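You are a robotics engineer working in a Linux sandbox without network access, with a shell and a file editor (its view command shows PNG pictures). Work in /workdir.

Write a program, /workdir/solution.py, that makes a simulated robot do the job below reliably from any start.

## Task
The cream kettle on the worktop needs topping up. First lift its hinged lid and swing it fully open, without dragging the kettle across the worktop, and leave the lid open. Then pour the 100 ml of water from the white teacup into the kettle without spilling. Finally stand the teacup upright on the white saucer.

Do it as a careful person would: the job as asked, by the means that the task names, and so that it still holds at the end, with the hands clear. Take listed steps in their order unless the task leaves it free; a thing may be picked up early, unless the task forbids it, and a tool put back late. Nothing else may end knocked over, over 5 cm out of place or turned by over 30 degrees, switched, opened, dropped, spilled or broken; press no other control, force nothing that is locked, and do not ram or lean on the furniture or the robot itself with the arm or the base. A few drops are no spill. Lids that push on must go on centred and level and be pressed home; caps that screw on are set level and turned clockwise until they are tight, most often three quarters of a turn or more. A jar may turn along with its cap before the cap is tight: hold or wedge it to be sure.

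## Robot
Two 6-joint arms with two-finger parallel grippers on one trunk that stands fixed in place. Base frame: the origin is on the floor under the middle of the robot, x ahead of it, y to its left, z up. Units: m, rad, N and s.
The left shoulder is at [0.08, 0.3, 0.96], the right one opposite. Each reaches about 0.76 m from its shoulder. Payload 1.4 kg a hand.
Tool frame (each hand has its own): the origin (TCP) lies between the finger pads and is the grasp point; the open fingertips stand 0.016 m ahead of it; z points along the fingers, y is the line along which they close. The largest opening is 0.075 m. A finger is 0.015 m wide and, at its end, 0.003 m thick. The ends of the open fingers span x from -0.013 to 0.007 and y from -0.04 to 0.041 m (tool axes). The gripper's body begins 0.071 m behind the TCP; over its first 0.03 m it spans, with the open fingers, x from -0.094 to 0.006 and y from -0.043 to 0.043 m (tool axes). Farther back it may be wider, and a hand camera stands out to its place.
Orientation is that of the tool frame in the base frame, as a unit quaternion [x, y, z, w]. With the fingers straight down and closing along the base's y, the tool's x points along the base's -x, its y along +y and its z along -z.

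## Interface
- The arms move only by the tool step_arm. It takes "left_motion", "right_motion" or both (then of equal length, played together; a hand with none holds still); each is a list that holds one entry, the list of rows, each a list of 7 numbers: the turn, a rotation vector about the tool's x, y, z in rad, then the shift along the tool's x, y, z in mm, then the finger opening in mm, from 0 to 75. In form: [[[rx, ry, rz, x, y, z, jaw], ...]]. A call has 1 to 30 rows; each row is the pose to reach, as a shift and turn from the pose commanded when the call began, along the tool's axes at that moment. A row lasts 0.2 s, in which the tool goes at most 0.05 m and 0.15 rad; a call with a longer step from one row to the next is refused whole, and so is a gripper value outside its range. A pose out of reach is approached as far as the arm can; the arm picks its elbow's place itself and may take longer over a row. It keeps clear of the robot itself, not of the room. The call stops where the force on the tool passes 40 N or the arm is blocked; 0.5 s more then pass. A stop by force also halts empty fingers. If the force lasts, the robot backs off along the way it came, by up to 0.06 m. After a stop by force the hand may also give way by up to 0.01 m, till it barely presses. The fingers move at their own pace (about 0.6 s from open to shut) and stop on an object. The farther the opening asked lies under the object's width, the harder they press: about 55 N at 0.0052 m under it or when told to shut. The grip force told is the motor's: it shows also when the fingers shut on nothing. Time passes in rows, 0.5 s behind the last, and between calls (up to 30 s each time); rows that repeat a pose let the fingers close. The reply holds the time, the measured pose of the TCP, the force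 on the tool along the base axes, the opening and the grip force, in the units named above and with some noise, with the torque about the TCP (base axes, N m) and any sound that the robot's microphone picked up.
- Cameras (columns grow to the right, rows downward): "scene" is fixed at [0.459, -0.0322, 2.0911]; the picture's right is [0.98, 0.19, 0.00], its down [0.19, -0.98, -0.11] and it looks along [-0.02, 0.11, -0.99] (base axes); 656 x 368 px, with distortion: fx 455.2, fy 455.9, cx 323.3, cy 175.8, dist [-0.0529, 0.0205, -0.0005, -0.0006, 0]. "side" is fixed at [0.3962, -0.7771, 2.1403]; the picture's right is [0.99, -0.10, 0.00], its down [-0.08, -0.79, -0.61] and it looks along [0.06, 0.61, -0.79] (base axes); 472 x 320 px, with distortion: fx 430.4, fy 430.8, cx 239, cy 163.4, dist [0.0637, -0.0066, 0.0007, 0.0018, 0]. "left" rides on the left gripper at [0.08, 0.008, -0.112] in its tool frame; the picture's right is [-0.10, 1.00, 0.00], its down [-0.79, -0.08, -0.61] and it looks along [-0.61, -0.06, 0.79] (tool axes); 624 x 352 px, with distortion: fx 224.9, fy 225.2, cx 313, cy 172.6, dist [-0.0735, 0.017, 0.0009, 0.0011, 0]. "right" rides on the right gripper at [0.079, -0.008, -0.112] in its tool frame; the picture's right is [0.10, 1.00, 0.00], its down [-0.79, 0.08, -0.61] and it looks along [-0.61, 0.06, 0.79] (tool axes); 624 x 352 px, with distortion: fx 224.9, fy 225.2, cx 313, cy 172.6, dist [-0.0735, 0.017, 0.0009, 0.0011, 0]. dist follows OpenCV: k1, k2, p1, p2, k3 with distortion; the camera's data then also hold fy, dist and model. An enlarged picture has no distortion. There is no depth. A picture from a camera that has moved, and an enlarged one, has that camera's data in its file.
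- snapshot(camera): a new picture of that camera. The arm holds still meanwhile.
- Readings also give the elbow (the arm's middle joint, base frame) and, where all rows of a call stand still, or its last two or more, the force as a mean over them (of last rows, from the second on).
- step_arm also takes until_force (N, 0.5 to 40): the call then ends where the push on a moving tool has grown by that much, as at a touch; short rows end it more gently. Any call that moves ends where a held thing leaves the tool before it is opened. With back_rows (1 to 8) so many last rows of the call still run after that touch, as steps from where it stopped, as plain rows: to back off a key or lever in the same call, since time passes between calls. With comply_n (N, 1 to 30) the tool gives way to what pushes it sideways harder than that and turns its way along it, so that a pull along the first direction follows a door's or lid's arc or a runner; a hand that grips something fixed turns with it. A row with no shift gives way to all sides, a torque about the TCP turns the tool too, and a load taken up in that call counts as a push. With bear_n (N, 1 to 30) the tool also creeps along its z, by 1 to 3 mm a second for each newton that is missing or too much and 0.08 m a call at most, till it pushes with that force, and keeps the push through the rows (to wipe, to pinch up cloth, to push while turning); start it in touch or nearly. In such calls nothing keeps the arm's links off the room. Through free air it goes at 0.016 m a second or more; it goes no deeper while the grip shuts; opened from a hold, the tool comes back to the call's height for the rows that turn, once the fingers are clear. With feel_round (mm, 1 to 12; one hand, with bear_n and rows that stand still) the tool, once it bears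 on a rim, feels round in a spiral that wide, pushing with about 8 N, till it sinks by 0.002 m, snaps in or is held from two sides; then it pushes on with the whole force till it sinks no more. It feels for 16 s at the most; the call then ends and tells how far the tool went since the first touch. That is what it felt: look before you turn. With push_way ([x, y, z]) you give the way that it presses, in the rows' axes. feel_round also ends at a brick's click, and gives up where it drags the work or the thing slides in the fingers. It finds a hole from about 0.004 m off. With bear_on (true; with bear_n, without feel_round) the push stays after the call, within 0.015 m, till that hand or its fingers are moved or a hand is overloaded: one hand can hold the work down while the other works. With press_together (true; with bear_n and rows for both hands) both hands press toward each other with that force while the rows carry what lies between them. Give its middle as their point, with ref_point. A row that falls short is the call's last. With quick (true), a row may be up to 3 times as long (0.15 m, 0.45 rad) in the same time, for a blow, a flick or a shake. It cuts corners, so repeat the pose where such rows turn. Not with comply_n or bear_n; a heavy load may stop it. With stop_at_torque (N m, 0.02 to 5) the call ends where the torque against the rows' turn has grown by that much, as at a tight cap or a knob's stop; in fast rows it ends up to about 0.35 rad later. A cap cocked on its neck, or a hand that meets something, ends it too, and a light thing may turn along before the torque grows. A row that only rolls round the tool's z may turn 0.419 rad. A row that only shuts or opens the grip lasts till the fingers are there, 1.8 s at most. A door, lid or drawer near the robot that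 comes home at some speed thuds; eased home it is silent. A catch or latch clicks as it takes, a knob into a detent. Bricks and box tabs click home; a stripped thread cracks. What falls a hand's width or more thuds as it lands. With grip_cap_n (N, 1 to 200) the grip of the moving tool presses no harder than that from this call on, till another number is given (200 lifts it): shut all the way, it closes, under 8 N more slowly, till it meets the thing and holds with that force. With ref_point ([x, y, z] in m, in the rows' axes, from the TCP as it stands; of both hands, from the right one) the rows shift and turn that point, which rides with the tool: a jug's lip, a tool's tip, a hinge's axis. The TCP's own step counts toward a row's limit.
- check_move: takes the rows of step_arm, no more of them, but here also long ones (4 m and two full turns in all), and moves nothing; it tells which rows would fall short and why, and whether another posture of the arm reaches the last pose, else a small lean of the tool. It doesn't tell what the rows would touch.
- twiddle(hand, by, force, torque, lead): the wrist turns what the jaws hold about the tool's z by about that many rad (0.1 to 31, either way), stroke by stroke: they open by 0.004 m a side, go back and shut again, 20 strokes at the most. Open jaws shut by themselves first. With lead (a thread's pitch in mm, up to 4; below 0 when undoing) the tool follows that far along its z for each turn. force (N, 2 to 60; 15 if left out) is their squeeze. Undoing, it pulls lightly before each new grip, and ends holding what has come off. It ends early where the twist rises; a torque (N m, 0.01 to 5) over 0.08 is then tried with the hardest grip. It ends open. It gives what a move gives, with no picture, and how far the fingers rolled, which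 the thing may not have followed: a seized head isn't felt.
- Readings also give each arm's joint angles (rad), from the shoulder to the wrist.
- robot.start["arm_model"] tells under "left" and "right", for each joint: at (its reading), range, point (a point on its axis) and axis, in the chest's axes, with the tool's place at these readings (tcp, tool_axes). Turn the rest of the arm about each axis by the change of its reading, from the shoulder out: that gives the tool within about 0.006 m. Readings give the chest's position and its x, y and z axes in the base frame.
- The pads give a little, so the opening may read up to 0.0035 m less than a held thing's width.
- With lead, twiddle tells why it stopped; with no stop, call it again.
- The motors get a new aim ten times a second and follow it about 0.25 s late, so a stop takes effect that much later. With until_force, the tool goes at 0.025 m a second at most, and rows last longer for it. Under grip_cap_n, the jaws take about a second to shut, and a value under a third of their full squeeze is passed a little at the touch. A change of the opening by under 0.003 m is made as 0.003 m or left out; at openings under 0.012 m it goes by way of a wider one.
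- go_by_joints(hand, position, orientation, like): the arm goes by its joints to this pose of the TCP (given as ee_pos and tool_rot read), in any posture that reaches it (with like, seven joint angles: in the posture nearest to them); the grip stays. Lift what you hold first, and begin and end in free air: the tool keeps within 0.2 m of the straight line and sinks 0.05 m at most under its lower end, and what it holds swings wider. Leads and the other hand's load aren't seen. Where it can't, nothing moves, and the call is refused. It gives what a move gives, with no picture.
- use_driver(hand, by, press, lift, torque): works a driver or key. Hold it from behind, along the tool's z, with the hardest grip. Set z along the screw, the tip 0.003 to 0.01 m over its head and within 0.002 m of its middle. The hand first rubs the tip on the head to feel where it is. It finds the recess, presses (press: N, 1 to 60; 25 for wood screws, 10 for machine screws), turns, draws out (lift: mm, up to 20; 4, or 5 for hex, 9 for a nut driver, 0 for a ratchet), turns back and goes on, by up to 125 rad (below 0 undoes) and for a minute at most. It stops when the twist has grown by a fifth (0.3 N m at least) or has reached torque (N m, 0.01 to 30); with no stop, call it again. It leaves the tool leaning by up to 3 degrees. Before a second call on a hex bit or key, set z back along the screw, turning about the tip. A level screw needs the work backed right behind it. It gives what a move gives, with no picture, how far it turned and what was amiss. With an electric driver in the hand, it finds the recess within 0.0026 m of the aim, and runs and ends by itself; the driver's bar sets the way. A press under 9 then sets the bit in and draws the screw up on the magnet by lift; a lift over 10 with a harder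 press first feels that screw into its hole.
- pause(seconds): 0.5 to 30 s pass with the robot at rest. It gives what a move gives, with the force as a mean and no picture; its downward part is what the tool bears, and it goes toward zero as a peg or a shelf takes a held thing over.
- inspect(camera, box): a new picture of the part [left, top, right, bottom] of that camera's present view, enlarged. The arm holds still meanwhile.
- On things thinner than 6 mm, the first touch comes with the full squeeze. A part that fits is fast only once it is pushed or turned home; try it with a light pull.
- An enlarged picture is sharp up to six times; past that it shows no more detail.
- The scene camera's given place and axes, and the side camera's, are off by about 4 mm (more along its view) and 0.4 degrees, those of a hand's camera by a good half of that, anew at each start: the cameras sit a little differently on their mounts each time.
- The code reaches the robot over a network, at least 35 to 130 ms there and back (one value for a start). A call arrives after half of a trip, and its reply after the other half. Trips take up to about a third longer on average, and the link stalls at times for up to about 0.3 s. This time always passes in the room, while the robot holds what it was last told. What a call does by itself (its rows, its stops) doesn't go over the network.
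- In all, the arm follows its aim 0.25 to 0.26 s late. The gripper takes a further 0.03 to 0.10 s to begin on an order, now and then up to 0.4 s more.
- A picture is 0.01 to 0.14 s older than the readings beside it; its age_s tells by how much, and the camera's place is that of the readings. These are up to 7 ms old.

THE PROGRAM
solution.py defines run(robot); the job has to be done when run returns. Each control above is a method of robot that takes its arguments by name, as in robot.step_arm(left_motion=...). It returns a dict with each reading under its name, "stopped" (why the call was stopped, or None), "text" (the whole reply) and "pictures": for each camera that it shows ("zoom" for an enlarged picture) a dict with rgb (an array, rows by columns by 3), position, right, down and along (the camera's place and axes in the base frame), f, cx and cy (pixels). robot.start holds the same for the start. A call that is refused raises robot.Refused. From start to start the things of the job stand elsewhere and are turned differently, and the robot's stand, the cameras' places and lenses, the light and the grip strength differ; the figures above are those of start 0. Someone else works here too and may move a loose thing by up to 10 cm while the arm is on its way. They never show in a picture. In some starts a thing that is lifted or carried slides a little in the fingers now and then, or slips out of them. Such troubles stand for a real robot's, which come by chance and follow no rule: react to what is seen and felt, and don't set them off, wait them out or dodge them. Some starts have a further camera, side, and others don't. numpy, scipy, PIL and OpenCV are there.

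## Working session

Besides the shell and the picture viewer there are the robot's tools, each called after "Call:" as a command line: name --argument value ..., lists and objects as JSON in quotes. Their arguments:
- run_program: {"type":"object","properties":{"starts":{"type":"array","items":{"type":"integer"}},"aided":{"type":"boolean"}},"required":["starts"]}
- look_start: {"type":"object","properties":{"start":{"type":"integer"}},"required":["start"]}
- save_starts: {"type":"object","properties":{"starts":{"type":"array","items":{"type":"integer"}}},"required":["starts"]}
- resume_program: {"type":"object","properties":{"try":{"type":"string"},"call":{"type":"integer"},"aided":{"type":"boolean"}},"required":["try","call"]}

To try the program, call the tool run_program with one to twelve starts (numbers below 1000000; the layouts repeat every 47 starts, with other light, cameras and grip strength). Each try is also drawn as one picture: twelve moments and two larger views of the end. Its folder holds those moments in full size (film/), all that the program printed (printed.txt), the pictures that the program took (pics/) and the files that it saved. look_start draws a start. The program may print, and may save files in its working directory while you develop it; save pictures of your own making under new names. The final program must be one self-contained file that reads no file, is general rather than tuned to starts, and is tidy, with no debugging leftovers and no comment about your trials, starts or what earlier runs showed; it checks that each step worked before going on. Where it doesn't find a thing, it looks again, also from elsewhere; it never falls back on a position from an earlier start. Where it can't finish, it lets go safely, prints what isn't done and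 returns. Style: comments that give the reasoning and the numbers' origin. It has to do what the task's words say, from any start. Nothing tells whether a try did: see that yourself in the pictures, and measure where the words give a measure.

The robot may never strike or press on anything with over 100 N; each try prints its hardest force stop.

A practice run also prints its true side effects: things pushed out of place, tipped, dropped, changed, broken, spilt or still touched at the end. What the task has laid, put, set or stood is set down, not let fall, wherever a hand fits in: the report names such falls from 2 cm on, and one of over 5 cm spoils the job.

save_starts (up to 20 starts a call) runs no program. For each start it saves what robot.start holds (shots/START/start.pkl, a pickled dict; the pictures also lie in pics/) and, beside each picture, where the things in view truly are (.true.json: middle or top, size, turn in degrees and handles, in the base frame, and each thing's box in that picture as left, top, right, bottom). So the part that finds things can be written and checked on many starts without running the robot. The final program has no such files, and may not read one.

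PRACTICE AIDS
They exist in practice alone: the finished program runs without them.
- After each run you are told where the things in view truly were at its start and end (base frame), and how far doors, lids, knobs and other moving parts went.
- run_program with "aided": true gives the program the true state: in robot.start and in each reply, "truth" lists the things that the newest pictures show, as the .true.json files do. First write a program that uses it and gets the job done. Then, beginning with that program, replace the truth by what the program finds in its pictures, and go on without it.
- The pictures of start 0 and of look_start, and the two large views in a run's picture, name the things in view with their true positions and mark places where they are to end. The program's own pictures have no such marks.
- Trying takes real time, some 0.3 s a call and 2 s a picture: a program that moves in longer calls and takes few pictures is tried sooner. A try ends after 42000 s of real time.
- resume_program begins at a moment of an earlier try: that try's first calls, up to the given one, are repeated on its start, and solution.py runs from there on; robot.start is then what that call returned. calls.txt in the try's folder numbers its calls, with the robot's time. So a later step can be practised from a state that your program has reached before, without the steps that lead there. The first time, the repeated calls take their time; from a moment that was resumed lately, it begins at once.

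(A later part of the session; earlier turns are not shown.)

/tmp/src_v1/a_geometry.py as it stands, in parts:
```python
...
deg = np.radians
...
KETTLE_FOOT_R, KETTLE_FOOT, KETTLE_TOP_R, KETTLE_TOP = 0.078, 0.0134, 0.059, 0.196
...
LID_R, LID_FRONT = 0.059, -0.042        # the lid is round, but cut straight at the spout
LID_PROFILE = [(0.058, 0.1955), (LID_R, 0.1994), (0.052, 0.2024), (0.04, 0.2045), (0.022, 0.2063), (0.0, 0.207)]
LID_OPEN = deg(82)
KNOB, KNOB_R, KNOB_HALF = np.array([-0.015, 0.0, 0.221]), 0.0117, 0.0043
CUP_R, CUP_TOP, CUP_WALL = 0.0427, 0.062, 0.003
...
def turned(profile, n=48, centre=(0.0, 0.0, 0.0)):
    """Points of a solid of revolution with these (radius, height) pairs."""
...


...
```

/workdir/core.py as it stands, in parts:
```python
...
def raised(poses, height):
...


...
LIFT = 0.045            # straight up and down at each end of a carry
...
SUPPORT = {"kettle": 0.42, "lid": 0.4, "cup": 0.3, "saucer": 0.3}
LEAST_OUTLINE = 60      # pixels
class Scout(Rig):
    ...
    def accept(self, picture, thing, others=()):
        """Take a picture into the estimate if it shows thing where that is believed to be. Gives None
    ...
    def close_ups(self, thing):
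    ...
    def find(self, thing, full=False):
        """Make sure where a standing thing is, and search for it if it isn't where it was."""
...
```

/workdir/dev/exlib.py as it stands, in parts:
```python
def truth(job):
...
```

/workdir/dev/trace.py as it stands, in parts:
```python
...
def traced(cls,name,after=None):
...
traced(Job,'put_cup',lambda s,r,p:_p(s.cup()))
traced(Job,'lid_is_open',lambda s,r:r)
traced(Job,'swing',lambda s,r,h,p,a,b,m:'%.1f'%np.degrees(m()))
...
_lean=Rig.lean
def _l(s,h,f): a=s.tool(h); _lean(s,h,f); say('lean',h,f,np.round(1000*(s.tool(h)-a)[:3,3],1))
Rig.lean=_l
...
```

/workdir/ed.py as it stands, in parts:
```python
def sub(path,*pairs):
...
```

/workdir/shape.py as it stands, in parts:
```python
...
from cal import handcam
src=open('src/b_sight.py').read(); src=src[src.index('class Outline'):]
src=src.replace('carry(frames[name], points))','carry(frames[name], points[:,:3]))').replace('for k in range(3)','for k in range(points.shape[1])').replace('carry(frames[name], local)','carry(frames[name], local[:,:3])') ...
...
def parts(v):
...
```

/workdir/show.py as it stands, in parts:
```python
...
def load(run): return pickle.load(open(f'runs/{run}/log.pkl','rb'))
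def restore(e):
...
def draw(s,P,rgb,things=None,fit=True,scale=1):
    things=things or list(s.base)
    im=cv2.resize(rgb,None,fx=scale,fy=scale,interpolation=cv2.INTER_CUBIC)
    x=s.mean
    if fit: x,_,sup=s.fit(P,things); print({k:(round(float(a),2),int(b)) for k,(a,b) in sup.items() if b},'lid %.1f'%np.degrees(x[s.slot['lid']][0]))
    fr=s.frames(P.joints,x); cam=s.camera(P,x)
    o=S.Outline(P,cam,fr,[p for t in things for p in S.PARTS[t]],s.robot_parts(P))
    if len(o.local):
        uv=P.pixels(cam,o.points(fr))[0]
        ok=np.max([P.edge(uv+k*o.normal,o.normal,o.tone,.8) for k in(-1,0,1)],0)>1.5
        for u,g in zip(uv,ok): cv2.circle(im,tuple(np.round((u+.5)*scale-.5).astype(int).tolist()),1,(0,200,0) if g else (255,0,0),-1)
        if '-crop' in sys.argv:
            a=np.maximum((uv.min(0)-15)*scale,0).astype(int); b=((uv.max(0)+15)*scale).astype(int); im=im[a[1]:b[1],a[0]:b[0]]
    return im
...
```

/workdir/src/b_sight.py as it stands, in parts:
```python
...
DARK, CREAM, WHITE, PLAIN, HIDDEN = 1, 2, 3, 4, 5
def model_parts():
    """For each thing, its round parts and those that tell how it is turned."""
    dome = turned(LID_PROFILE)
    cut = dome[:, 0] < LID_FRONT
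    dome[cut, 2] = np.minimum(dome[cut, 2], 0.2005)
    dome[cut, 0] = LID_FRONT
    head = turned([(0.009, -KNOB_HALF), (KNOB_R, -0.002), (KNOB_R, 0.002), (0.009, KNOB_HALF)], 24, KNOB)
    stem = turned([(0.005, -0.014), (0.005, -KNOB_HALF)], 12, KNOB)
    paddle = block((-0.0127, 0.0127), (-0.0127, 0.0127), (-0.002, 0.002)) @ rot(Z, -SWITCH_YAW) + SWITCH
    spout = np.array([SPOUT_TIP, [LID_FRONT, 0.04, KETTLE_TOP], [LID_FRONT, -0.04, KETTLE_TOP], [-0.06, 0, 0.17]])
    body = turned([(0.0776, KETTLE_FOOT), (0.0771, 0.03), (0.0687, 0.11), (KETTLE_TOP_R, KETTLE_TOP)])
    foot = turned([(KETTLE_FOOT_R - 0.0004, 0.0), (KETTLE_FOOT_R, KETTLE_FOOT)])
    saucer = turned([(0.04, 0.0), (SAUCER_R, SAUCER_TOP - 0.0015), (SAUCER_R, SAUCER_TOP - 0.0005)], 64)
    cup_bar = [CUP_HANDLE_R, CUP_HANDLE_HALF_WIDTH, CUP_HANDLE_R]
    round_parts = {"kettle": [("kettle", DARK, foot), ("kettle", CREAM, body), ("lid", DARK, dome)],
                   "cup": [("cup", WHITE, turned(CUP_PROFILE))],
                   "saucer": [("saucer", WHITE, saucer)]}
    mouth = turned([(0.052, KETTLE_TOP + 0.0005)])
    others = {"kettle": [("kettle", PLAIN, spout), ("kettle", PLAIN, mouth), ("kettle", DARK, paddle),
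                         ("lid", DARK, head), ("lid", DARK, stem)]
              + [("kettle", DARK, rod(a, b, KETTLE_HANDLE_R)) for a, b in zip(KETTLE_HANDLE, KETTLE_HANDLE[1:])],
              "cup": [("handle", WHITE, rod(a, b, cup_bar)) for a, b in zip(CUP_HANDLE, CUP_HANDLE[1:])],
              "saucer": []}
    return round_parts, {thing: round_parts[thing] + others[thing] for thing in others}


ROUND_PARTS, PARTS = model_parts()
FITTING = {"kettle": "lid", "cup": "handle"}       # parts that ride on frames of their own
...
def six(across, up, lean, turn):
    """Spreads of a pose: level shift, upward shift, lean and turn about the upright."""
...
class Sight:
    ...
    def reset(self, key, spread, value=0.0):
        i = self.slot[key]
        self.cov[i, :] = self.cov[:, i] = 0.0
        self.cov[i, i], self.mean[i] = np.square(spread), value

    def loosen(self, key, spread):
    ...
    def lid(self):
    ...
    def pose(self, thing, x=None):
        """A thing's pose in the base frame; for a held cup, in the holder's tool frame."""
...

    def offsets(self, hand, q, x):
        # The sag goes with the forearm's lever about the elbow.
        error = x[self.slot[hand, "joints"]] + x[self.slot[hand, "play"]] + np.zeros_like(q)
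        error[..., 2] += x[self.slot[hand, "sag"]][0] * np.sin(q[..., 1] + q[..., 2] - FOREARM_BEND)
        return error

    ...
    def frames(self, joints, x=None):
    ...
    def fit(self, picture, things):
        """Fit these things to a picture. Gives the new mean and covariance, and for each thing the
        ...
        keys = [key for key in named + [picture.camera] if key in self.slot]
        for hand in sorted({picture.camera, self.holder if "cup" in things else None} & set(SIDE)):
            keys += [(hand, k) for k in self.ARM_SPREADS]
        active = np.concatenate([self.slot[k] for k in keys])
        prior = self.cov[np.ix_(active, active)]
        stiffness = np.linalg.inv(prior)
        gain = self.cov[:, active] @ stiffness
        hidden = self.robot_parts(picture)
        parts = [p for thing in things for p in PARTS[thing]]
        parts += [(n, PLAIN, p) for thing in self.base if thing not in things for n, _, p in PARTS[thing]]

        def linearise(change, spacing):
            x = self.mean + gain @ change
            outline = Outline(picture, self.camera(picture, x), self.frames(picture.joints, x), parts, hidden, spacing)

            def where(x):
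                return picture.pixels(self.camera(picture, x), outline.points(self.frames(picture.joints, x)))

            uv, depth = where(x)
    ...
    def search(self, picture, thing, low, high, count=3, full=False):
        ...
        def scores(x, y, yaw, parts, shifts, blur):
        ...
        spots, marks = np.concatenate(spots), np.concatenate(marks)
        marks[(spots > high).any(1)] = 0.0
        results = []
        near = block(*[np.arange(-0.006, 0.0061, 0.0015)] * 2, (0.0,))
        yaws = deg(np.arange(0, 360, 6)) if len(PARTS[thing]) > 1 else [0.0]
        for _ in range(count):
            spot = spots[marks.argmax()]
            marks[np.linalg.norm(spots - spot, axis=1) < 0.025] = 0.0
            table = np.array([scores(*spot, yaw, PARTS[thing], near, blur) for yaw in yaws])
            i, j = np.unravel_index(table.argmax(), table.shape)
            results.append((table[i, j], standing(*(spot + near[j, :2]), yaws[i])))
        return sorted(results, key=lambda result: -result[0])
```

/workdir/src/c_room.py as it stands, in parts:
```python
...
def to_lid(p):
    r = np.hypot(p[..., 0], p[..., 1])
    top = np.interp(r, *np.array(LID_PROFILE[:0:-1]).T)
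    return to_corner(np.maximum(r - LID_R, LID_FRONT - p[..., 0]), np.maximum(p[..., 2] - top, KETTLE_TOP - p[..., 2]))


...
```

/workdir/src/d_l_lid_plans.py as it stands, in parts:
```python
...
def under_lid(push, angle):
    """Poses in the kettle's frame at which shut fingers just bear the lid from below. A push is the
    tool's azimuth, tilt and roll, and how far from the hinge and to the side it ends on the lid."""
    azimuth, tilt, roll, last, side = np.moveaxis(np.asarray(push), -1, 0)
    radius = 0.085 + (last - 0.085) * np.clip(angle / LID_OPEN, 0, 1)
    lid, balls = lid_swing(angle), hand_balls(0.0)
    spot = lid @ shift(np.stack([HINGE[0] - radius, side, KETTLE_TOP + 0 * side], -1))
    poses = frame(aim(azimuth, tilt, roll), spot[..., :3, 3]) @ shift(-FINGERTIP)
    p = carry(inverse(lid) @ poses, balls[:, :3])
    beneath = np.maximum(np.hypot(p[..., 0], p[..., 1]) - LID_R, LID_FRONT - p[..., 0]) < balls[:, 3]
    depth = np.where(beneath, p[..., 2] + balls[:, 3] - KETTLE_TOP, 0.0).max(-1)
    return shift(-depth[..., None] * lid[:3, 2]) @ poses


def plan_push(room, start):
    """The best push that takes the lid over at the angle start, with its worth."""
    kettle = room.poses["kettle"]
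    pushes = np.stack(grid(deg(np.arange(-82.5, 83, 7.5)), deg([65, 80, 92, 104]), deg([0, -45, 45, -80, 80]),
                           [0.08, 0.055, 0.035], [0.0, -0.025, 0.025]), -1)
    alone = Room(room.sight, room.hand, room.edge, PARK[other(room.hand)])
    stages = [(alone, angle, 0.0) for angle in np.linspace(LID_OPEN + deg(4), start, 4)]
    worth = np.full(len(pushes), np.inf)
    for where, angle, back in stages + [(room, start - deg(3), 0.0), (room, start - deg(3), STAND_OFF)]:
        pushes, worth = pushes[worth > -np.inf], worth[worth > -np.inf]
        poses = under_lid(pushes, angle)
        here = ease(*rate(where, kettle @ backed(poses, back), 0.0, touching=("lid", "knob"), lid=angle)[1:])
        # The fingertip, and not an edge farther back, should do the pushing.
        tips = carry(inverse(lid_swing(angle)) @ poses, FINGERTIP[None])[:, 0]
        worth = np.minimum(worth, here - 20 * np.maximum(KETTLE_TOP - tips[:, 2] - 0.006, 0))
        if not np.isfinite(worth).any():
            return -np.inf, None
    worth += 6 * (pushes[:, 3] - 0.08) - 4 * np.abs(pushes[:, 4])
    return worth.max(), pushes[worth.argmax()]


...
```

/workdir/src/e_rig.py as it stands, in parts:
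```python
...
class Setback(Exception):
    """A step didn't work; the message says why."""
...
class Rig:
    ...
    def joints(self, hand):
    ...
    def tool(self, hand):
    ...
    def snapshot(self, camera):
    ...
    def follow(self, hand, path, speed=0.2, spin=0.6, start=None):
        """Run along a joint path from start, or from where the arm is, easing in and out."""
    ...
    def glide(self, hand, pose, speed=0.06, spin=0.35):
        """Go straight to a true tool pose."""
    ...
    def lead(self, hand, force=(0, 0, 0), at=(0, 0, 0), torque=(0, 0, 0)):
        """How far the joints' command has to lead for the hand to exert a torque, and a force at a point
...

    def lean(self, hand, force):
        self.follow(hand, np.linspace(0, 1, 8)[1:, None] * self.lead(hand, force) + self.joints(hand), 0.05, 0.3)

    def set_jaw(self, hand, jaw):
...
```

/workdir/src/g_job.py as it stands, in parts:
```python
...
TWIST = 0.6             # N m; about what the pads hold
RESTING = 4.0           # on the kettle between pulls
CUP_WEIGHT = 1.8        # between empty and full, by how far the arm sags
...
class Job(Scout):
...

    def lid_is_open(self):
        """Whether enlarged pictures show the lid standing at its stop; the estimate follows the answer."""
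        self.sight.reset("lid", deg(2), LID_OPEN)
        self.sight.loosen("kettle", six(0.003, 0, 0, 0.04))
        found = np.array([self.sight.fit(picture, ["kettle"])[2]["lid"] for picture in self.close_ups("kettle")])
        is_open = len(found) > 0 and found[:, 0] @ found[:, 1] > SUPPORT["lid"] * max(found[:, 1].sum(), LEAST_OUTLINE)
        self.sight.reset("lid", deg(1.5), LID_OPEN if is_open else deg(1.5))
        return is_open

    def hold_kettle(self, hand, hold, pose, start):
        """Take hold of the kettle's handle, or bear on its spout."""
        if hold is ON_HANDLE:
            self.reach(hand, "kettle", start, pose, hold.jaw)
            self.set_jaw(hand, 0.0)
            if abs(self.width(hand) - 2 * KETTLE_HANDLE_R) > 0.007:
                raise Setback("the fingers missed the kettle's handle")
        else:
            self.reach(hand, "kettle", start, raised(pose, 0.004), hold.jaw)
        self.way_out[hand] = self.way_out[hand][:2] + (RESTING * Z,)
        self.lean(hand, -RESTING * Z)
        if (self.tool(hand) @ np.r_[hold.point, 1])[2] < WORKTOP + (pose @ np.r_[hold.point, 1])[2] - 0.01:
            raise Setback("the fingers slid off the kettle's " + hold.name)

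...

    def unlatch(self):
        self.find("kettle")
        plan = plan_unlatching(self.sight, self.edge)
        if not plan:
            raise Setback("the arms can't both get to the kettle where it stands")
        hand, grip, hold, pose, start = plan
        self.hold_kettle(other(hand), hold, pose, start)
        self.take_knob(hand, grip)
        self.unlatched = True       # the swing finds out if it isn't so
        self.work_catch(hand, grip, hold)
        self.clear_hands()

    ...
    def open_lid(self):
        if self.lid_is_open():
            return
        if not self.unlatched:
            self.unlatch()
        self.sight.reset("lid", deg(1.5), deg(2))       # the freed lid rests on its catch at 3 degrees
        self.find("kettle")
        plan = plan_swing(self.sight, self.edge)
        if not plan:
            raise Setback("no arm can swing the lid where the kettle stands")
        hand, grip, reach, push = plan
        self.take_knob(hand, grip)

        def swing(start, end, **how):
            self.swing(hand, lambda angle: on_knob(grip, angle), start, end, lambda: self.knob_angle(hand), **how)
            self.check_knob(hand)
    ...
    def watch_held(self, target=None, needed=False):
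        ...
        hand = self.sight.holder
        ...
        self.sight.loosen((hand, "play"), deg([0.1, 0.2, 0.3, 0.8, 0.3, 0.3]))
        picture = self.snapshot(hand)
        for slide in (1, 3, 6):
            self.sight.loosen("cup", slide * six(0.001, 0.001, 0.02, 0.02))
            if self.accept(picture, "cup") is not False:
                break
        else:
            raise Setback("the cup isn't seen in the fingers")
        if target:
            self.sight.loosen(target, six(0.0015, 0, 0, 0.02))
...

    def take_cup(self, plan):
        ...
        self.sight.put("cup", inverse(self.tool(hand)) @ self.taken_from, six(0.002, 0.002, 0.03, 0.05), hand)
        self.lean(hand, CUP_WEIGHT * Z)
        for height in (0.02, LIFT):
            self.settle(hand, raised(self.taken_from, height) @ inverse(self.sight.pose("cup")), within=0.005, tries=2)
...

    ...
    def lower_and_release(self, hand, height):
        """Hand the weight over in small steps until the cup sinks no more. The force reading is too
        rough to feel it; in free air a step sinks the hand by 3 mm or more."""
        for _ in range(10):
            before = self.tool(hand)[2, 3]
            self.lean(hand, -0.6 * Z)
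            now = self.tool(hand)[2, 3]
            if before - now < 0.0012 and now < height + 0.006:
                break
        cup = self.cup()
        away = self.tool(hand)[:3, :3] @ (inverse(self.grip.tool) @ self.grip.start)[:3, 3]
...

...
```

View /tmp/m.png

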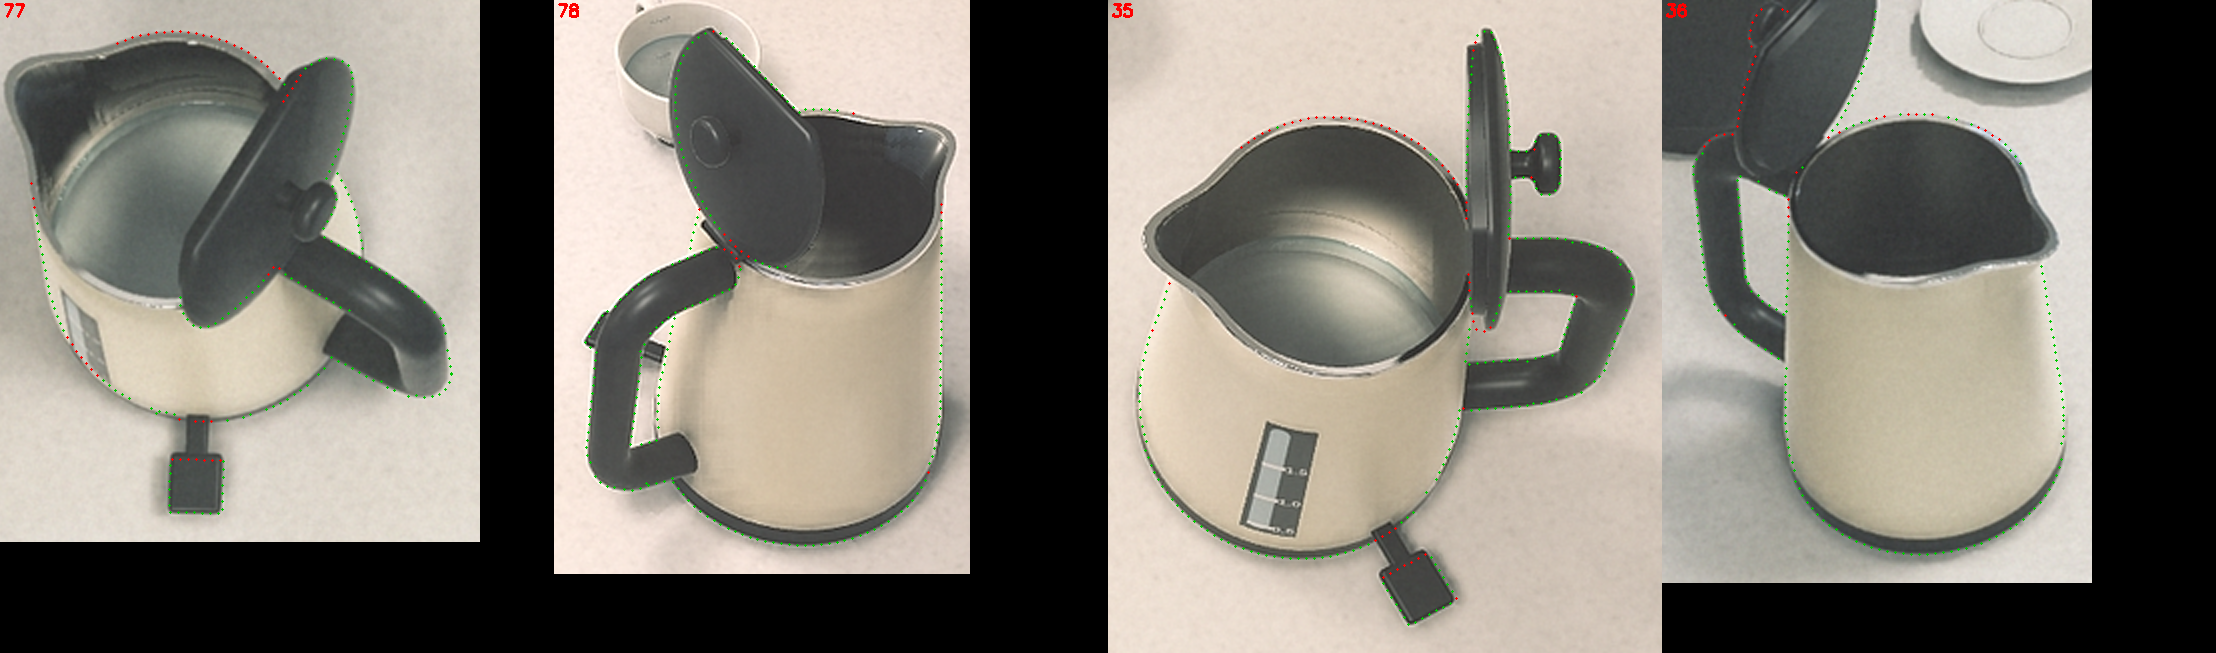

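```bash
cd /workdir && cat > /tmp/e.py <<'EOF'
from ed import sub
sub('src/a_geometry.py',
("LID_OPEN = deg(82)\n","PLUG_R, LID_UNDERSIDE = 0.053, 0.1915   # what sits in the kettle's mouth\nLID_OPEN = deg(82)\n"))
sub('src/b_sight.py',
('''    """For each thing, its round parts and those that tell how it is turned."""''','''    """For each thing its round parts, the same with those that tell how it is turned, and what the
    open lid lays bare."""'''),
('''    mouth = turned([(0.052, KETTLE_TOP + 0.0005)])
    others = {"kettle": [("kettle", PLAIN, spout), ("kettle", PLAIN, mouth), ("kettle", DARK, paddle),
                         ("lid", DARK, head), ("lid", DARK, stem)]
''','''    plug = np.maximum(turned([(PLUG_R, LID_UNDERSIDE), (PLUG_R, KETTLE_TOP)]), [LID_FRONT + 0.003, -1, 0])
    bare = [("kettle", PLAIN, turned([(KETTLE_TOP_R, KETTLE_TOP + 0.0005)])), ("lid", DARK, plug)]
    others = {"kettle": [("kettle", PLAIN, spout), ("kettle", DARK, paddle), ("lid", DARK, head), ("lid", DARK, stem)]
'''),
("for thing in others}\n","for thing in others}, bare\n"),
("ROUND_PARTS, PARTS = model_parts()","ROUND_PARTS, PARTS, BARE_PARTS = model_parts()"),
('''        i = self.slot[key]
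        self.cov[i, i] += np.square(spread)
''','''        """Allow for a change: spread is one for each number, or rows of changes that go together."""
        changes = np.diag(spread) if np.ndim(spread) == 1 else spread
        self.cov[np.ix_(self.slot[key], self.slot[key])] += changes.T @ changes
'''),
('''    def offsets(self, hand, q, x):''','''    def parts(self, thing):
        return PARTS[thing] + BARE_PARTS * (thing == "kettle" and self.lid > deg(20))

    def offsets(self, hand, q, x):'''),
('''        parts = [p for thing in things for p in PARTS[thing]]
        parts += [(n, PLAIN, p) for thing in self.base if thing not in things for n, _, p in PARTS[thing]]
''','''        parts = [p for thing in things for p in self.parts(thing)]
        parts += [(n, PLAIN, p) for thing in self.base if thing not in (*things, "saucer") for n, _, p in PARTS[thing]]
'''),
("scores(*spot, yaw, PARTS[thing], near, blur)","scores(*spot, yaw, self.parts(thing), near, blur)"))
sub('src/c_room.py',("np.maximum(p[..., 2] - top, KETTLE_TOP - p[..., 2]))","np.maximum(p[..., 2] - top, LID_UNDERSIDE - p[..., 2]))"))
sub('src/d_l_lid_plans.py',("side, KETTLE_TOP + 0 * side]","side, LID_UNDERSIDE + 0 * side]"),("balls[:, 3] - KETTLE_TOP, 0.0)","balls[:, 3] - LID_UNDERSIDE, 0.0)"),("np.maximum(KETTLE_TOP - tips[:, 2]","np.maximum(LID_UNDERSIDE - tips[:, 2]"))
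s=open('src/g_job.py').read()
a=s.index('    def lid_is_open'); b=s.index('    def hold_kettle')
s=s[:a]+'''    def lid_is_open(self):
        """Whether enlarged pictures show the lid standing at its stop; the estimate follows the answer."""
        self.find("kettle")
        self.sight.loosen("kettle", six(0.002, 0, 0, 0.03))
        pictures, shares = list(self.close_ups("kettle")), []
        for angle in (LID_DOWN, LID_OPEN):
            self.sight.reset("lid", deg(1.5), angle)
            found = np.reshape([self.sight.fit(picture, ["kettle"])[2]["lid"] for picture in pictures], (-1, 2))
            shares.append(found[:, 0] @ found[:, 1] / max(found[:, 1].sum(), LEAST_OUTLINE))
        # The open kettle's dark mouth passes for half of a shut lid.
        is_open = shares[1] > max(0.6 * shares[0], 0.2)
        self.sight.reset("lid", deg(1.5), LID_OPEN if is_open else LID_DOWN)
        return is_open

'''+s[b:]
open('src/g_job.py','w').write(s)
sub('src/g_job.py',
('''    def unlatch(self):
        self.find("kettle")
''','''    def unlatch(self):
'''),
('''            self.unlatch()
        self.sight.reset("lid", deg(1.5), deg(2))       # the freed lid rests on its catch at 3 degrees
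        self.find("kettle")
''','''            self.unlatch()
            self.sight.reset("lid", deg(1.5), LID_DOWN)
            self.find("kettle")
'''),
("RESTING = 4.0 ","LID_DOWN = deg(1.5)     # between latched and lying on the catch, at 3 degrees\nRESTING = 4.0 "))
sub('show.py',("S.PARTS[t]","s.parts(t)"))
sub('dev/trace.py',("traced(Job,'lid_is_open',lambda s,r:r)","traced(Job,'lid_is_open',lambda s,r:r); traced(Job,'work_catch')"))
EOF
python /tmp/e.py; sh mk.sh; python show.py 042_start15 77 78 042_start33 35 36 -s2 -t=kettle -crop -w4; cat > t_held.py <<'EOF'
"""Held cup: refit logged pictures with wider pivot priors; compare with truth."""
from lib import *
import sys,show,copy
def pivot_dirs(S):
    H=S.pose('cup'); R=H[:3,:3].T
    return np.array([np.r_[R@np.cross(Y,H[:3,3]),R@Y]*0.17,np.r_[R@X,0,0,0]*0.003,np.r_[R@Z,0,0,0]*0.003])
for run in sys.argv[1:]:
    L=show.load(run)
    for i,e in enumerate(L):
        if not e['state'][3] or e['cam']!=e['state'][3]: continue
        T={t['name']:t for t in e['truth'] or []}.get('teacup'); out='%s %3d true tilt %s'%(run,i,T and T['tilt'])
        for wide in (0,1):
            S,P,_=show.restore(e); S.loosen((S.holder,'play'),deg([0.1,0.2,0.3,0.8,0.3,0.3])); S.loosen('cup',six(.001,.001,.02,.02))
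            if wide: S.loosen('cup',pivot_dirs(S))
            x,c,sup=S.fit(P,['cup']); C=S.frames(P.joints,x)['cup']
            out+=' | %.2f/%d h%.2f tilt %3.0f err %s'%(*sup['cup'],sup['handle'][0],np.degrees(np.arccos(min(C[2,2],1))),T and np.round(1000*((C@[.013,0,.031,1])[:3]-T['centre'])).astype(int))
        print(out)
EOF
python t_held.py 042_start15 042_start33
```

```text
042_start15  90 true tilt 4 | 0.70/712 h0.67 tilt   3 err [2 0 2] | 0.78/704 h0.74 tilt   3 err [ 2 -1  1]
042_start15  91 true tilt 1 | 0.74/712 h0.66 tilt   1 err [ 1 -2  2] | 0.77/708 h0.73 tilt   1 err [ 2 -3  1]
042_start15  92 true tilt 1 | 0.76/704 h0.70 tilt   1 err [ 1 -3  1] | 0.78/696 h0.75 tilt   1 err [ 2 -3  1]
042_start15  93 true tilt 2 | 0.68/684 h0.71 tilt   1 err [ 0 -4  3] | 0.71/684 h0.69 tilt   2 err [ 0 -5  3]
042_start15  94 true tilt 1 | 0.69/692 h0.70 tilt   2 err [ 1 -3  2] | 0.68/692 h0.69 tilt   0 err [ 0 -4  3]
042_start15 106 true tilt 1 | 0.74/244 h0.60 tilt   0 err [-2  0  1] | 0.64/236 h0.48 tilt   3 err [ 0 -1  1]
042_start15 107 true tilt 1 | 0.78/220 h0.70 tilt   0 err [-2  1  1] | 0.75/224 h0.62 tilt   2 err [-1  1  2]
042_start15 108 true tilt 2 | 0.86/264 h0.87 tilt   2 err [-1  0  0] | 0.80/260 h0.65 tilt   2 err [-1  0  0]
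042_start15 109 true tilt 10 | 0.76/344 h0.77 tilt   7 err [ 1 -1  1] | 0.78/352 h0.70 tilt   9 err [ 1  0 -1]
042_start15 110 true tilt 19 | 0.71/348 h0.78 tilt  17 err [ 0 -1  0] | 0.70/348 h0.75 tilt  17 err [ 0 -1  0]
042_start15 111 true tilt 18 | 0.70/344 h0.77 tilt  16 err [ 0  0 -1] | 0.67/344 h0.70 tilt  16 err [ 1 -1 -1]
042_start15 112 true tilt 95 | 0.59/364 h0.54 tilt  96 err [ 1 -1 -1] | 0.67/360 h0.52 tilt  95 err [ 2  1 -1]
042_start15 115 true tilt 17 | 0.49/360 h0.68 tilt  11 err [-1 -5 11] | 0.74/400 h0.68 tilt  15 err [-3 -1  2]
042_start15 116 true tilt 16 | 0.43/372 h0.57 tilt   6 err [-3 -4  9] | 0.62/380 h0.63 tilt   7 err [-4 -4  6]
042_start15 117 true tilt 16 | 0.44/396 h0.56 tilt   2 err [-5 -2  8] | 0.66/420 h0.60 tilt   3 err [-5 -3  1]
042_start15 118 true tilt 17 | 0.48/400 h0.45 tilt   1 err [-4 -1  6] | 0.60/400 h0.52 tilt   6 err [-5 -1  3]
042_start33  48 true tilt 1 | 0.48/244 h0.36 tilt   1 err [-2 -1  1] | 0.59/244 h0.64 tilt   1 err [-3 -1  2]
042_start33  49 true tilt 1 | 0.59/244 h0.27 tilt   0 err [-2  0  2] | 0.57/240 h0.30 tilt   0 err [-2  0  2]
042_start33  50 true tilt 2 | 0.61/244 h0.33 tilt   2 err [-1 -1  1] | 0.60/248 h0.33 tilt   2 err [-1 -2  2]
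042_start33  51 true tilt 1 | 0.56/248 h0.25 tilt   1 err [0 1 1] | 0.57/252 h0.38 tilt   2 err [-1  0  1]
042_start33  63 true tilt 1 | 0.68/276 h0.50 tilt   1 err [3 1 2] | 0.64/280 h0.40 tilt   1 err [3 1 2]
042_start33  64 true tilt 1 | 0.73/300 h0.67 tilt   1 err [2 2 3] | 0.71/300 h0.61 tilt   1 err [2 2 3]
042_start33  65 true tilt 1 | 0.66/292 h0.59 tilt   2 err [ 5 -1  3] | 0.67/292 h0.59 tilt   2 err [ 5 -1  3]
042_start33  66 true tilt 9 | 0.65/284 h0.62 tilt  10 err [ 4 -2  1] | 0.65/284 h0.62 tilt  10 err [ 2 -3  2]
042_start33  67 true tilt 17 | 0.73/224 h0.69 tilt  17 err [ 0 -1 -2] | 0.68/224 h0.60 tilt  17 err [-1 -1 -2]
042_start33  68 true tilt 17 | 0.56/228 h0.62 tilt  16 err [-1  1 -1] | 0.56/236 h0.65 tilt  16 err [-1  0 -1]
042_start33  69 true tilt 95 | 0.61/268 h0.27 tilt  95 err [-1 -3  0] | 0.74/272 h0.41 tilt  94 err [-1 -3  0]
042_start33  72 true tilt 6 | 0.51/268 h0.47 tilt   5 err [-3 -2  0] | 0.60/268 h0.44 tilt   5 err [-4 -3  0]
042_start33  73 true tilt 4 | 0.59/284 h0.53 tilt   3 err [-3 -2  0] | 0.75/288 h0.53 tilt   4 err [-6 -3  1]
042_start33  74 true tilt 2 | 0.66/296 h0.47 tilt   1 err [-6 -2  1] | 0.67/288 h0.56 tilt   1 err [-6 -2  1]
042_start33  75 true tilt 3 | 0.57/296 h0.65 tilt   0 err [-6 -2  0] | 0.52/292 h0.50 tilt   2 err [-6 -2  0]Traceback (most recent call last):
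  File "/workdir/show.py", line 30, in <module>
    ims.append(rgb if '-raw' in sys.argv else draw(s,P,rgb,opt['t'].split(',') if 't' in opt else None,fit='-nofit' not in sys.argv,scale=int(opt.get('s',1))))
                                              ~~~~^^^^^^^^^^^^^^^^^^^^^^^^^^^^^^^^^^^^^^^^^^^^^^^^^^^^^^^^^^^^^^^^^^^^^^^^^^^^^^^^^^^^^^^^^^^^^^^^^^^^^^^^^^^^
  File "/workdir/show.py", line 14, in draw
    if fit: x,_,sup=s.fit(P,things); print({k:(round(float(a),2),int(b)) for k,(a,b) in sup.items() if b},'lid %.1f'%np.degrees(x[s.slot['lid']][0]))
                    ~~~~~^^^^^^^^^^
  File "/workdir/core.py", line 509, in fit
    parts = [p for thing in things for p in self.parts(thing)]
                                            ~~~~~~~~~~^^^^^^^
  File "/workdir/core.py", line 435, in parts
    return PARTS[thing] + BARE_PARTS * (thing == "kettle" and self.lid > deg(20))
                          ~~~~~~~~~~~^~~~~~~~~~~~~~~~~~~~~~~~~~~~~~~~~~~~~~~~~~~~
TypeError: can't multiply sequence by non-int of type 'numpy.bool'
```

```bash
cd /workdir && cat > /tmp/e.py <<'EOF'
from ed import sub
sub('src/b_sight.py',("PARTS[thing] + BARE_PARTS * (thing == \"kettle\" and self.lid > deg(20))","PARTS[thing] + (BARE_PARTS if thing == \"kettle\" and self.lid > deg(20) else [])"))
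sub('src/e_rig.py',('''    def lean(self, hand, force):
        self.follow(hand, np.linspace(0, 1, 8)[1:, None] * self.lead(hand, force) + self.joints(hand), 0.05, 0.3)
''','''    def lean(self, hand, force, at=(0, 0, 0)):
        self.follow(hand, np.linspace(0, 1, 8)[1:, None] * self.lead(hand, force, at) + self.joints(hand), 0.05, 0.3)
'''))
sub('src/g_job.py',
('''        picture = self.snapshot(hand)
        for slide in (1, 3, 6):
            self.sight.loosen("cup", slide * six(0.001, 0.001, 0.02, 0.02))
            if self.accept(picture, "cup") is not False:
                break
        else:
            raise Setback("the cup isn't seen in the fingers")
''','''        self.sight.loosen("cup", six(0.001, 0.001, 0.02, 0.02))
        picture = self.snapshot(hand)
        best = self.sight.fit(picture, ["cup"])
        for slide in (0.003, 0.008):
            # Between the pads it can only pivot and slide; that is believed where it fits clearly better.
            axes, place = self.sight.pose("cup")[:3, :3], self.sight.pose("cup")[:3, 3]
            self.sight.loosen("cup", slide * np.array([np.r_[X @ axes, 0, 0, 0], np.r_[Z @ axes, 0, 0, 0],
                                                       50 * np.r_[np.cross(Y, place) @ axes, Y @ axes]]))
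            tried = self.sight.fit(picture, ["cup"])
            best = tried if tried[2]["cup"][0] > best[2]["cup"][0] + 0.06 else best
        if best[2]["cup"][0] >= SUPPORT["cup"]:
            self.sight.mean, self.sight.cov = best[:2]
        elif best[2]["cup"][1] >= LEAST_OUTLINE:
            raise Setback("the cup isn't seen in the fingers")
'''),
("        self.lean(hand, CUP_WEIGHT * Z)\n","        self.lean(hand, CUP_WEIGHT * Z, self.sight.pose(\"cup\")[:3, 3])\n"),
('''        rough to feel it; in free air a step sinks the hand by 3 mm or more."""
        for _ in range(10):
            before = self.tool(hand)[2, 3]
            self.lean(hand, -0.6 * Z)
            now = self.tool(hand)[2, 3]
            if before - now < 0.0012 and now < height + 0.006:
                break
''','''        rough to feel it; in free air a step sinks the hand by 3 mm or more, once friction is overcome."""
        heights = [self.tool(hand)[2, 3]]
        while len(heights) < 4 or (len(heights) < 14 and heights[-4] - heights[-1] > 0.003):
            self.lean(hand, -CUP_WEIGHT / 3 * Z, self.sight.pose("cup")[:3, 3])
            heights.append(self.tool(hand)[2, 3])
        if heights[-1] > height + 0.013:
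            self.glide(hand, raised(self.tool(hand), LIFT))
            raise Setback("the cup met something on its way down")
'''))
sub('dev/trace.py',("def _l(s,h,f): a=s.tool(h); _lean(s,h,f);","def _l(s,h,f,*at): a=s.tool(h); _lean(s,h,f,*at);"))
EOF
python /tmp/e.py; sh mk.sh trace spy;python show.py 042_start15 77 78 042_start33 35 36 -s2 -t=kettle -crop -w4
```

```text
{'kettle': (0.6, 748), 'lid': (0.49, 188)} lid 84.0
{'kettle': (0.91, 744), 'lid': (0.38, 52)} lid 82.4
{'kettle': (0.73, 1016), 'lid': (0.64, 296)} lid 85.2
{'kettle': (0.72, 752), 'lid': (0.08, 148)} lid 81.4
```

Call:
run_program --starts '[2,7,18,28,44]' --aided true

```text
start 2: the program ran to its end; ended at 328 s after 192 calls; force stops 0; side effects: none; picture: runs/046_start2/film.png
truly, at the start (base frame, m): kettle lid middle [0.466, -0.158, 1.109], turned to -0.0 degrees (shut 0.0, open 82.0); teacup middle [0.549, 0.112, 0.941], turned -33.0 degrees; kettle middle [0.438, -0.152, 1.008], turned 169.0 degrees; saucer middle [0.48, -0.365, 0.92], turned -80.0 degrees; dishwasher power button middle [0.35, 0.17, 0.771], slid to -0.0 (shut 0.0, open 0.002); dishwasher program dial middle [0.341, 0.11, 0.777], turned to 0.0 degrees (shut 0.0, open 240.0); kettle switch middle [0.433, -0.053, 0.932], turned to -0.0 degrees (shut 0.0, open 14.0); dishwasher start button middle [0.35, -0.17, 0.771], slid to -0.0 (shut 0.0, open 0.002); top right waiters' station drawer middle [0.576, -0.472, 0.788], slid to 0.0 (shut 0.0, open 0.475)
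truly, at the end (base frame, m): kettle lid middle [0.466, -0.158, 1.109], turned to -0.0 degrees (shut 0.0, open 82.0); teacup middle [0.549, 0.112, 0.941], turned -33.0 degrees; kettle middle [0.438, -0.152, 1.008], turned 169.0 degrees; saucer middle [0.48, -0.365, 0.92], turned -80.0 degrees; coffee machine pod lever middle [0.635, -0.7, 1.145], turned to -0.0 degrees (shut 0.0, open 95.0)
truly, parts that move: kettle lid turns from 0 (shut) to 82 (open) degrees: -0 at the start, -0 to -0 on the way, -0 at the end; dishwasher power button slides from 0 (shut) to 2 (open) mm: -0 at the start, -0 to -0 on the way, -0 at the end; dishwasher program dial turns from 0 (shut) to 240 (open) degrees: 0 at the start, 0 to 0 on the way, 0 at the end; kettle switch turns from 0 (shut) to 14 (open) degrees: -0 at the start, -0 to -0 on the way, 0 at the end; dishwasher start button slides from 0 (shut) to 2 (open) mm: -0 at the start, -0 to -0 on the way, -0 at the end; top right waiters' station drawer slides from 0 (shut) to 475 (open) mm: 0 at the start, 0 to 0 on the way, 0 at the end; coffee machine pod lever turns from 0 (shut) to 95 (open) degrees: -0 at the start, -0 to -0 on the way, -0 at the end; washing-up liquid's pump slides from 0 (shut) to 15 (open) mm: -0 at the start, -0 to -0 on the way, -0 at the end
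Setback: the kettle isn't where it was
Setback: the kettle isn't where it was
Setback: the kettle isn't where it was
Setback: the kettle isn't where it was
Setback: the kettle isn't where it was
Setback: the kettle isn't where it was
Not done: opening the lid, pouring the water, standing the cup on the saucer, leaving the lid open

start 7: the program ran to its end; ended at 291 s after 176 calls; force stops 0; side effects: none; picture: runs/046_start7/film.png
truly, at the start (base frame, m): kettle lid middle [0.635, 0.084, 1.109], turned to -0.0 degrees (shut 0.0, open 82.0); teacup middle [0.516, 0.357, 0.941], turned -169.0 degrees; kettle middle [0.61, 0.073, 1.008], turned -155.0 degrees; saucer middle [0.474, -0.183, 0.92], turned -93.0 degrees; dishwasher power button middle [0.4, 0.22, 0.771], slid to -0.0 (shut 0.0, open 0.002); dishwasher program dial middle [0.391, 0.16, 0.777], turned to 0.0 degrees (shut 0.0, open 240.0); dishwasher start button middle [0.4, -0.12, 0.771], slid to -0.0 (shut 0.0, open 0.002); kettle switch middle [0.546, 0.149, 0.932], turned to -0.0 degrees (shut 0.0, open 14.0); top right waiters' station drawer middle [0.626, -0.422, 0.788], slid to 0.0 (shut 0.0, open 0.475); second right waiters' station drawer middle [0.626, -0.422, 0.642], slid to 0.0 (shut 0.0, open 0.475); kettle base middle [0.728, -0.281, 0.921], turned -90.0 degrees
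truly, at the end (base frame, m): kettle lid middle [0.597, 0.059, 1.166], turned to 81.9 degrees (shut 0.0, open 82.0); teacup middle [0.465, -0.179, 0.947], turned 146.0 degrees; kettle middle [0.617, 0.069, 1.008], turned -155.0 degrees; saucer middle [0.474, -0.183, 0.92], turned -93.0 degrees
truly, parts that move: kettle lid turns from 0 (shut) to 82 (open) degrees: -0 at the start, -0 to 82 on the way, 81.9 at the end; dishwasher power button slides from 0 (shut) to 2 (open) mm: -0 at the start, -0 to -0 on the way, -0 at the end; dishwasher program dial turns from 0 (shut) to 240 (open) degrees: 0 at the start, 0 to 0 on the way, 0 at the end; dishwasher start button slides from 0 (shut) to 2 (open) mm: -0 at the start, -0 to -0 on the way, -0 at the end; kettle switch turns from 0 (shut) to 14 (open) degrees: -0 at the start, -0 to -0 on the way, 0 at the end; top right waiters' station drawer slides from 0 (shut) to 475 (open) mm: 0 at the start, 0 to 0 on the way, 0 at the end; second right waiters' station drawer slides from 0 (shut) to 475 (open) mm: 0 at the start, 0 to 0 on the way, 0 at the end; coffee machine pod lever turns from 0 (shut) to 95 (open) degrees: -0 at the start, -0 to -0 on the way, -0 at the end
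Done: the lid is open, the water is in the kettle and the cup stands on the saucer.

start 18: the program ran to its end; ended at 285 s after 166 calls; force stops 0; side effects: none; picture: runs/046_start18/film.png
truly, at the start (base frame, m): kettle lid middle [0.654, 0.07, 1.109], turned to -0.0 degrees (shut 0.0, open 82.0); teacup middle [0.508, 0.451, 0.941], turned 157.0 degrees; kettle middle [0.629, 0.083, 1.008], turned 153.0 degrees; saucer middle [0.489, -0.242, 0.92], turned -145.0 degrees; dishwasher power button middle [0.4, 0.27, 0.771], slid to -0.0 (shut 0.0, open 0.002); dishwasher program dial middle [0.391, 0.21, 0.777], turned to 0.0 degrees (shut 0.0, open 240.0); dishwasher start button middle [0.4, -0.07, 0.771], slid to -0.0 (shut 0.0, open 0.002); top right waiters' station drawer middle [0.626, -0.372, 0.788], slid to 0.0 (shut 0.0, open 0.475); kettle switch middle [0.651, 0.18, 0.932], turned to -0.0 degrees (shut 0.0, open 14.0); second right waiters' station drawer middle [0.626, -0.372, 0.642], slid to 0.0 (shut 0.0, open 0.475); kettle base middle [0.728, -0.226, 0.921], turned -90.0 degrees
truly, at the end (base frame, m): kettle lid middle [0.655, 0.07, 1.109], turned to -0.0 degrees (shut 0.0, open 82.0); teacup middle [0.508, 0.451, 0.941], turned 157.0 degrees; kettle middle [0.63, 0.083, 1.008], turned 153.0 degrees; saucer middle [0.489, -0.242, 0.92], turned -145.0 degrees; coffee machine pod lever middle [0.685, -0.6, 1.145], turned to -0.0 degrees (shut 0.0, open 95.0); milk jug middle [0.598, -0.794, 0.96], turned -120.0 degrees
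truly, parts that move: kettle lid turns from 0 (shut) to 82 (open) degrees: -0 at the start, -0 to -0 on the way, -0 at the end; dishwasher power button slides from 0 (shut) to 2 (open) mm: -0 at the start, -0 to -0 on the way, -0 at the end; dishwasher program dial turns from 0 (shut) to 240 (open) degrees: 0 at the start, 0 to 0 on the way, 0 at the end; dishwasher start button slides from 0 (shut) to 2 (open) mm: -0 at the start, -0 to -0 on the way, -0 at the end; top right waiters' station drawer slides from 0 (shut) to 475 (open) mm: 0 at the start, 0 to 0 on the way, 0 at the end; kettle switch turns from 0 (shut) to 14 (open) degrees: -0 at the start, -0 to -0 on the way, 0 at the end; second right waiters' station drawer slides from 0 (shut) to 475 (open) mm: 0 at the start, 0 to 0 on the way, 0 at the end; coffee machine pod lever turns from 0 (shut) to 95 (open) degrees: -0 at the start, -0 to -0 on the way, -0 at the end
Setback: the kettle isn't where it was
Setback: the kettle isn't where it was
Setback: the kettle isn't where it was
Setback: the kettle isn't where it was
Setback: the kettle isn't where it was
Setback: the kettle isn't where it was
Not done: opening the lid, pouring the water, standing the cup on the saucer, leaving the lid open

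start 28: the program ran to its end; ended at 268 s after 157 calls; force stops 0; side effects: none; picture: runs/046_start28/film.png
truly, at the start (base frame, m): kettle lid middle [0.589, -0.014, 1.109], turned to -0.0 degrees (shut 0.0, open 82.0); teacup middle [0.431, 0.178, 0.941], turned 38.0 degrees; kettle middle [0.617, -0.016, 1.008], turned -3.0 degrees; saucer middle [0.474, -0.337, 0.92], turned 146.0 degrees; dishwasher power button middle [0.4, 0.22, 0.771], slid to -0.0 (shut 0.0, open 0.002); dishwasher program dial middle [0.391, 0.16, 0.777], turned to 0.0 degrees (shut 0.0, open 240.0); dishwasher start button middle [0.4, -0.12, 0.771], slid to -0.0 (shut 0.0, open 0.002); top right waiters' station drawer middle [0.626, -0.422, 0.788], slid to 0.0 (shut 0.0, open 0.475); kettle switch middle [0.637, -0.113, 0.932], turned to -0.0 degrees (shut 0.0, open 14.0); second right waiters' station drawer middle [0.626, -0.422, 0.642], slid to 0.0 (shut 0.0, open 0.475); kettle base middle [0.728, -0.335, 0.921], turned -90.0 degrees
truly, at the end (base frame, m): kettle lid middle [0.591, -0.014, 1.112], turned to 2.9 degrees (shut 0.0, open 82.0); teacup middle [0.431, 0.178, 0.941], turned 38.0 degrees; kettle middle [0.619, -0.017, 1.008], turned -4.0 degrees; saucer middle [0.474, -0.337, 0.92], turned 146.0 degrees; coffee machine pod lever middle [0.685, -0.65, 1.145], turned to -0.0 degrees (shut 0.0, open 95.0)
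truly, parts that move: kettle lid turns from 0 (shut) to 82 (open) degrees: -0 at the start, -0 to 2.9 on the way, 2.9 at the end; dishwasher power button slides from 0 (shut) to 2 (open) mm: -0 at the start, -0 to -0 on the way, -0 at the end; dishwasher program dial turns from 0 (shut) to 240 (open) degrees: 0 at the start, 0 to 0 on the way, 0 at the end; dishwasher start button slides from 0 (shut) to 2 (open) mm: -0 at the start, -0 to -0 on the way, -0 at the end; top right waiters' station drawer slides from 0 (shut) to 475 (open) mm: 0 at the start, 0 to 0 on the way, 0 at the end; kettle switch turns from 0 (shut) to 14 (open) degrees: -0 at the start, -0 to -0 on the way, 0 at the end; second right waiters' station drawer slides from 0 (shut) to 475 (open) mm: 0 at the start, 0 to 0 on the way, 0 at the end; coffee machine pod lever turns from 0 (shut) to 95 (open) degrees: -0 at the start, -0 to -0 on the way, -0 at the end
Setback: the kettle isn't where it was
Setback: the kettle isn't where it was
Setback: the kettle isn't where it was
Setback: the kettle isn't where it was
Setback: the kettle isn't where it was
Setback: the kettle isn't where it was
Not done: opening the lid, pouring the water, standing the cup on the saucer, leaving the lid open

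start 44: the program ran to its end; ended at 455 s after 265 calls; force stops 0; side effects: none; picture: runs/046_start44/film.png
truly, at the start (base frame, m): kettle lid middle [0.653, -0.006, 1.109], turned to -0.0 degrees (shut 0.0, open 82.0); teacup middle [0.454, 0.189, 0.941], turned -106.0 degrees; kettle middle [0.633, -0.026, 1.008], turned -134.0 degrees; saucer middle [0.536, -0.372, 0.92], turned 3.0 degrees; dishwasher power button middle [0.4, 0.17, 0.771], slid to -0.0 (shut 0.0, open 0.002); dishwasher start button middle [0.4, -0.17, 0.771], slid to -0.0 (shut 0.0, open 0.002); dishwasher program dial middle [0.391, 0.11, 0.777], turned to 0.0 degrees (shut 0.0, open 240.0); kettle switch middle [0.547, 0.025, 0.932], turned to -0.0 degrees (shut 0.0, open 14.0); top right waiters' station drawer middle [0.626, -0.472, 0.788], slid to 0.0 (shut 0.0, open 0.475); kettle base middle [0.728, -0.317, 0.921], turned -90.0 degrees; second right waiters' station drawer middle [0.626, -0.472, 0.642], slid to 0.0 (shut 0.0, open 0.475)
truly, at the end (base frame, m): kettle lid middle [0.619, -0.044, 1.166], turned to 82.0 degrees (shut 0.0, open 82.0); teacup middle [0.528, -0.369, 0.947], turned 176.0 degrees; kettle middle [0.634, -0.029, 1.008], turned -135.0 degrees; saucer middle [0.536, -0.372, 0.92], turned 3.0 degrees
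truly, parts that move: kettle lid turns from 0 (shut) to 82 (open) degrees: -0 at the start, -0 to 82 on the way, 82 at the end; dishwasher power button slides from 0 (shut) to 2 (open) mm: -0 at the start, -0 to -0 on the way, -0 at the end; dishwasher start button slides from 0 (shut) to 2 (open) mm: -0 at the start, -0 to -0 on the way, -0 at the end; dishwasher program dial turns from 0 (shut) to 240 (open) degrees: 0 at the start, 0 to 0 on the way, 0 at the end; kettle switch turns from 0 (shut) to 14 (open) degrees: -0 at the start, -0 to -0 on the way, 0 at the end; top right waiters' station drawer slides from 0 (shut) to 475 (open) mm: 0 at the start, 0 to 0 on the way, 0 at the end; second right waiters' station drawer slides from 0 (shut) to 475 (open) mm: 0 at the start, 0 to 0 on the way, 0 at the end; coffee machine pod lever turns from 0 (shut) to 95 (open) degrees: -0 at the start, -0 to -0 on the way, -0 at the end
Done: the lid is open, the water is in the kettle and the cup stands on the saucer.
```

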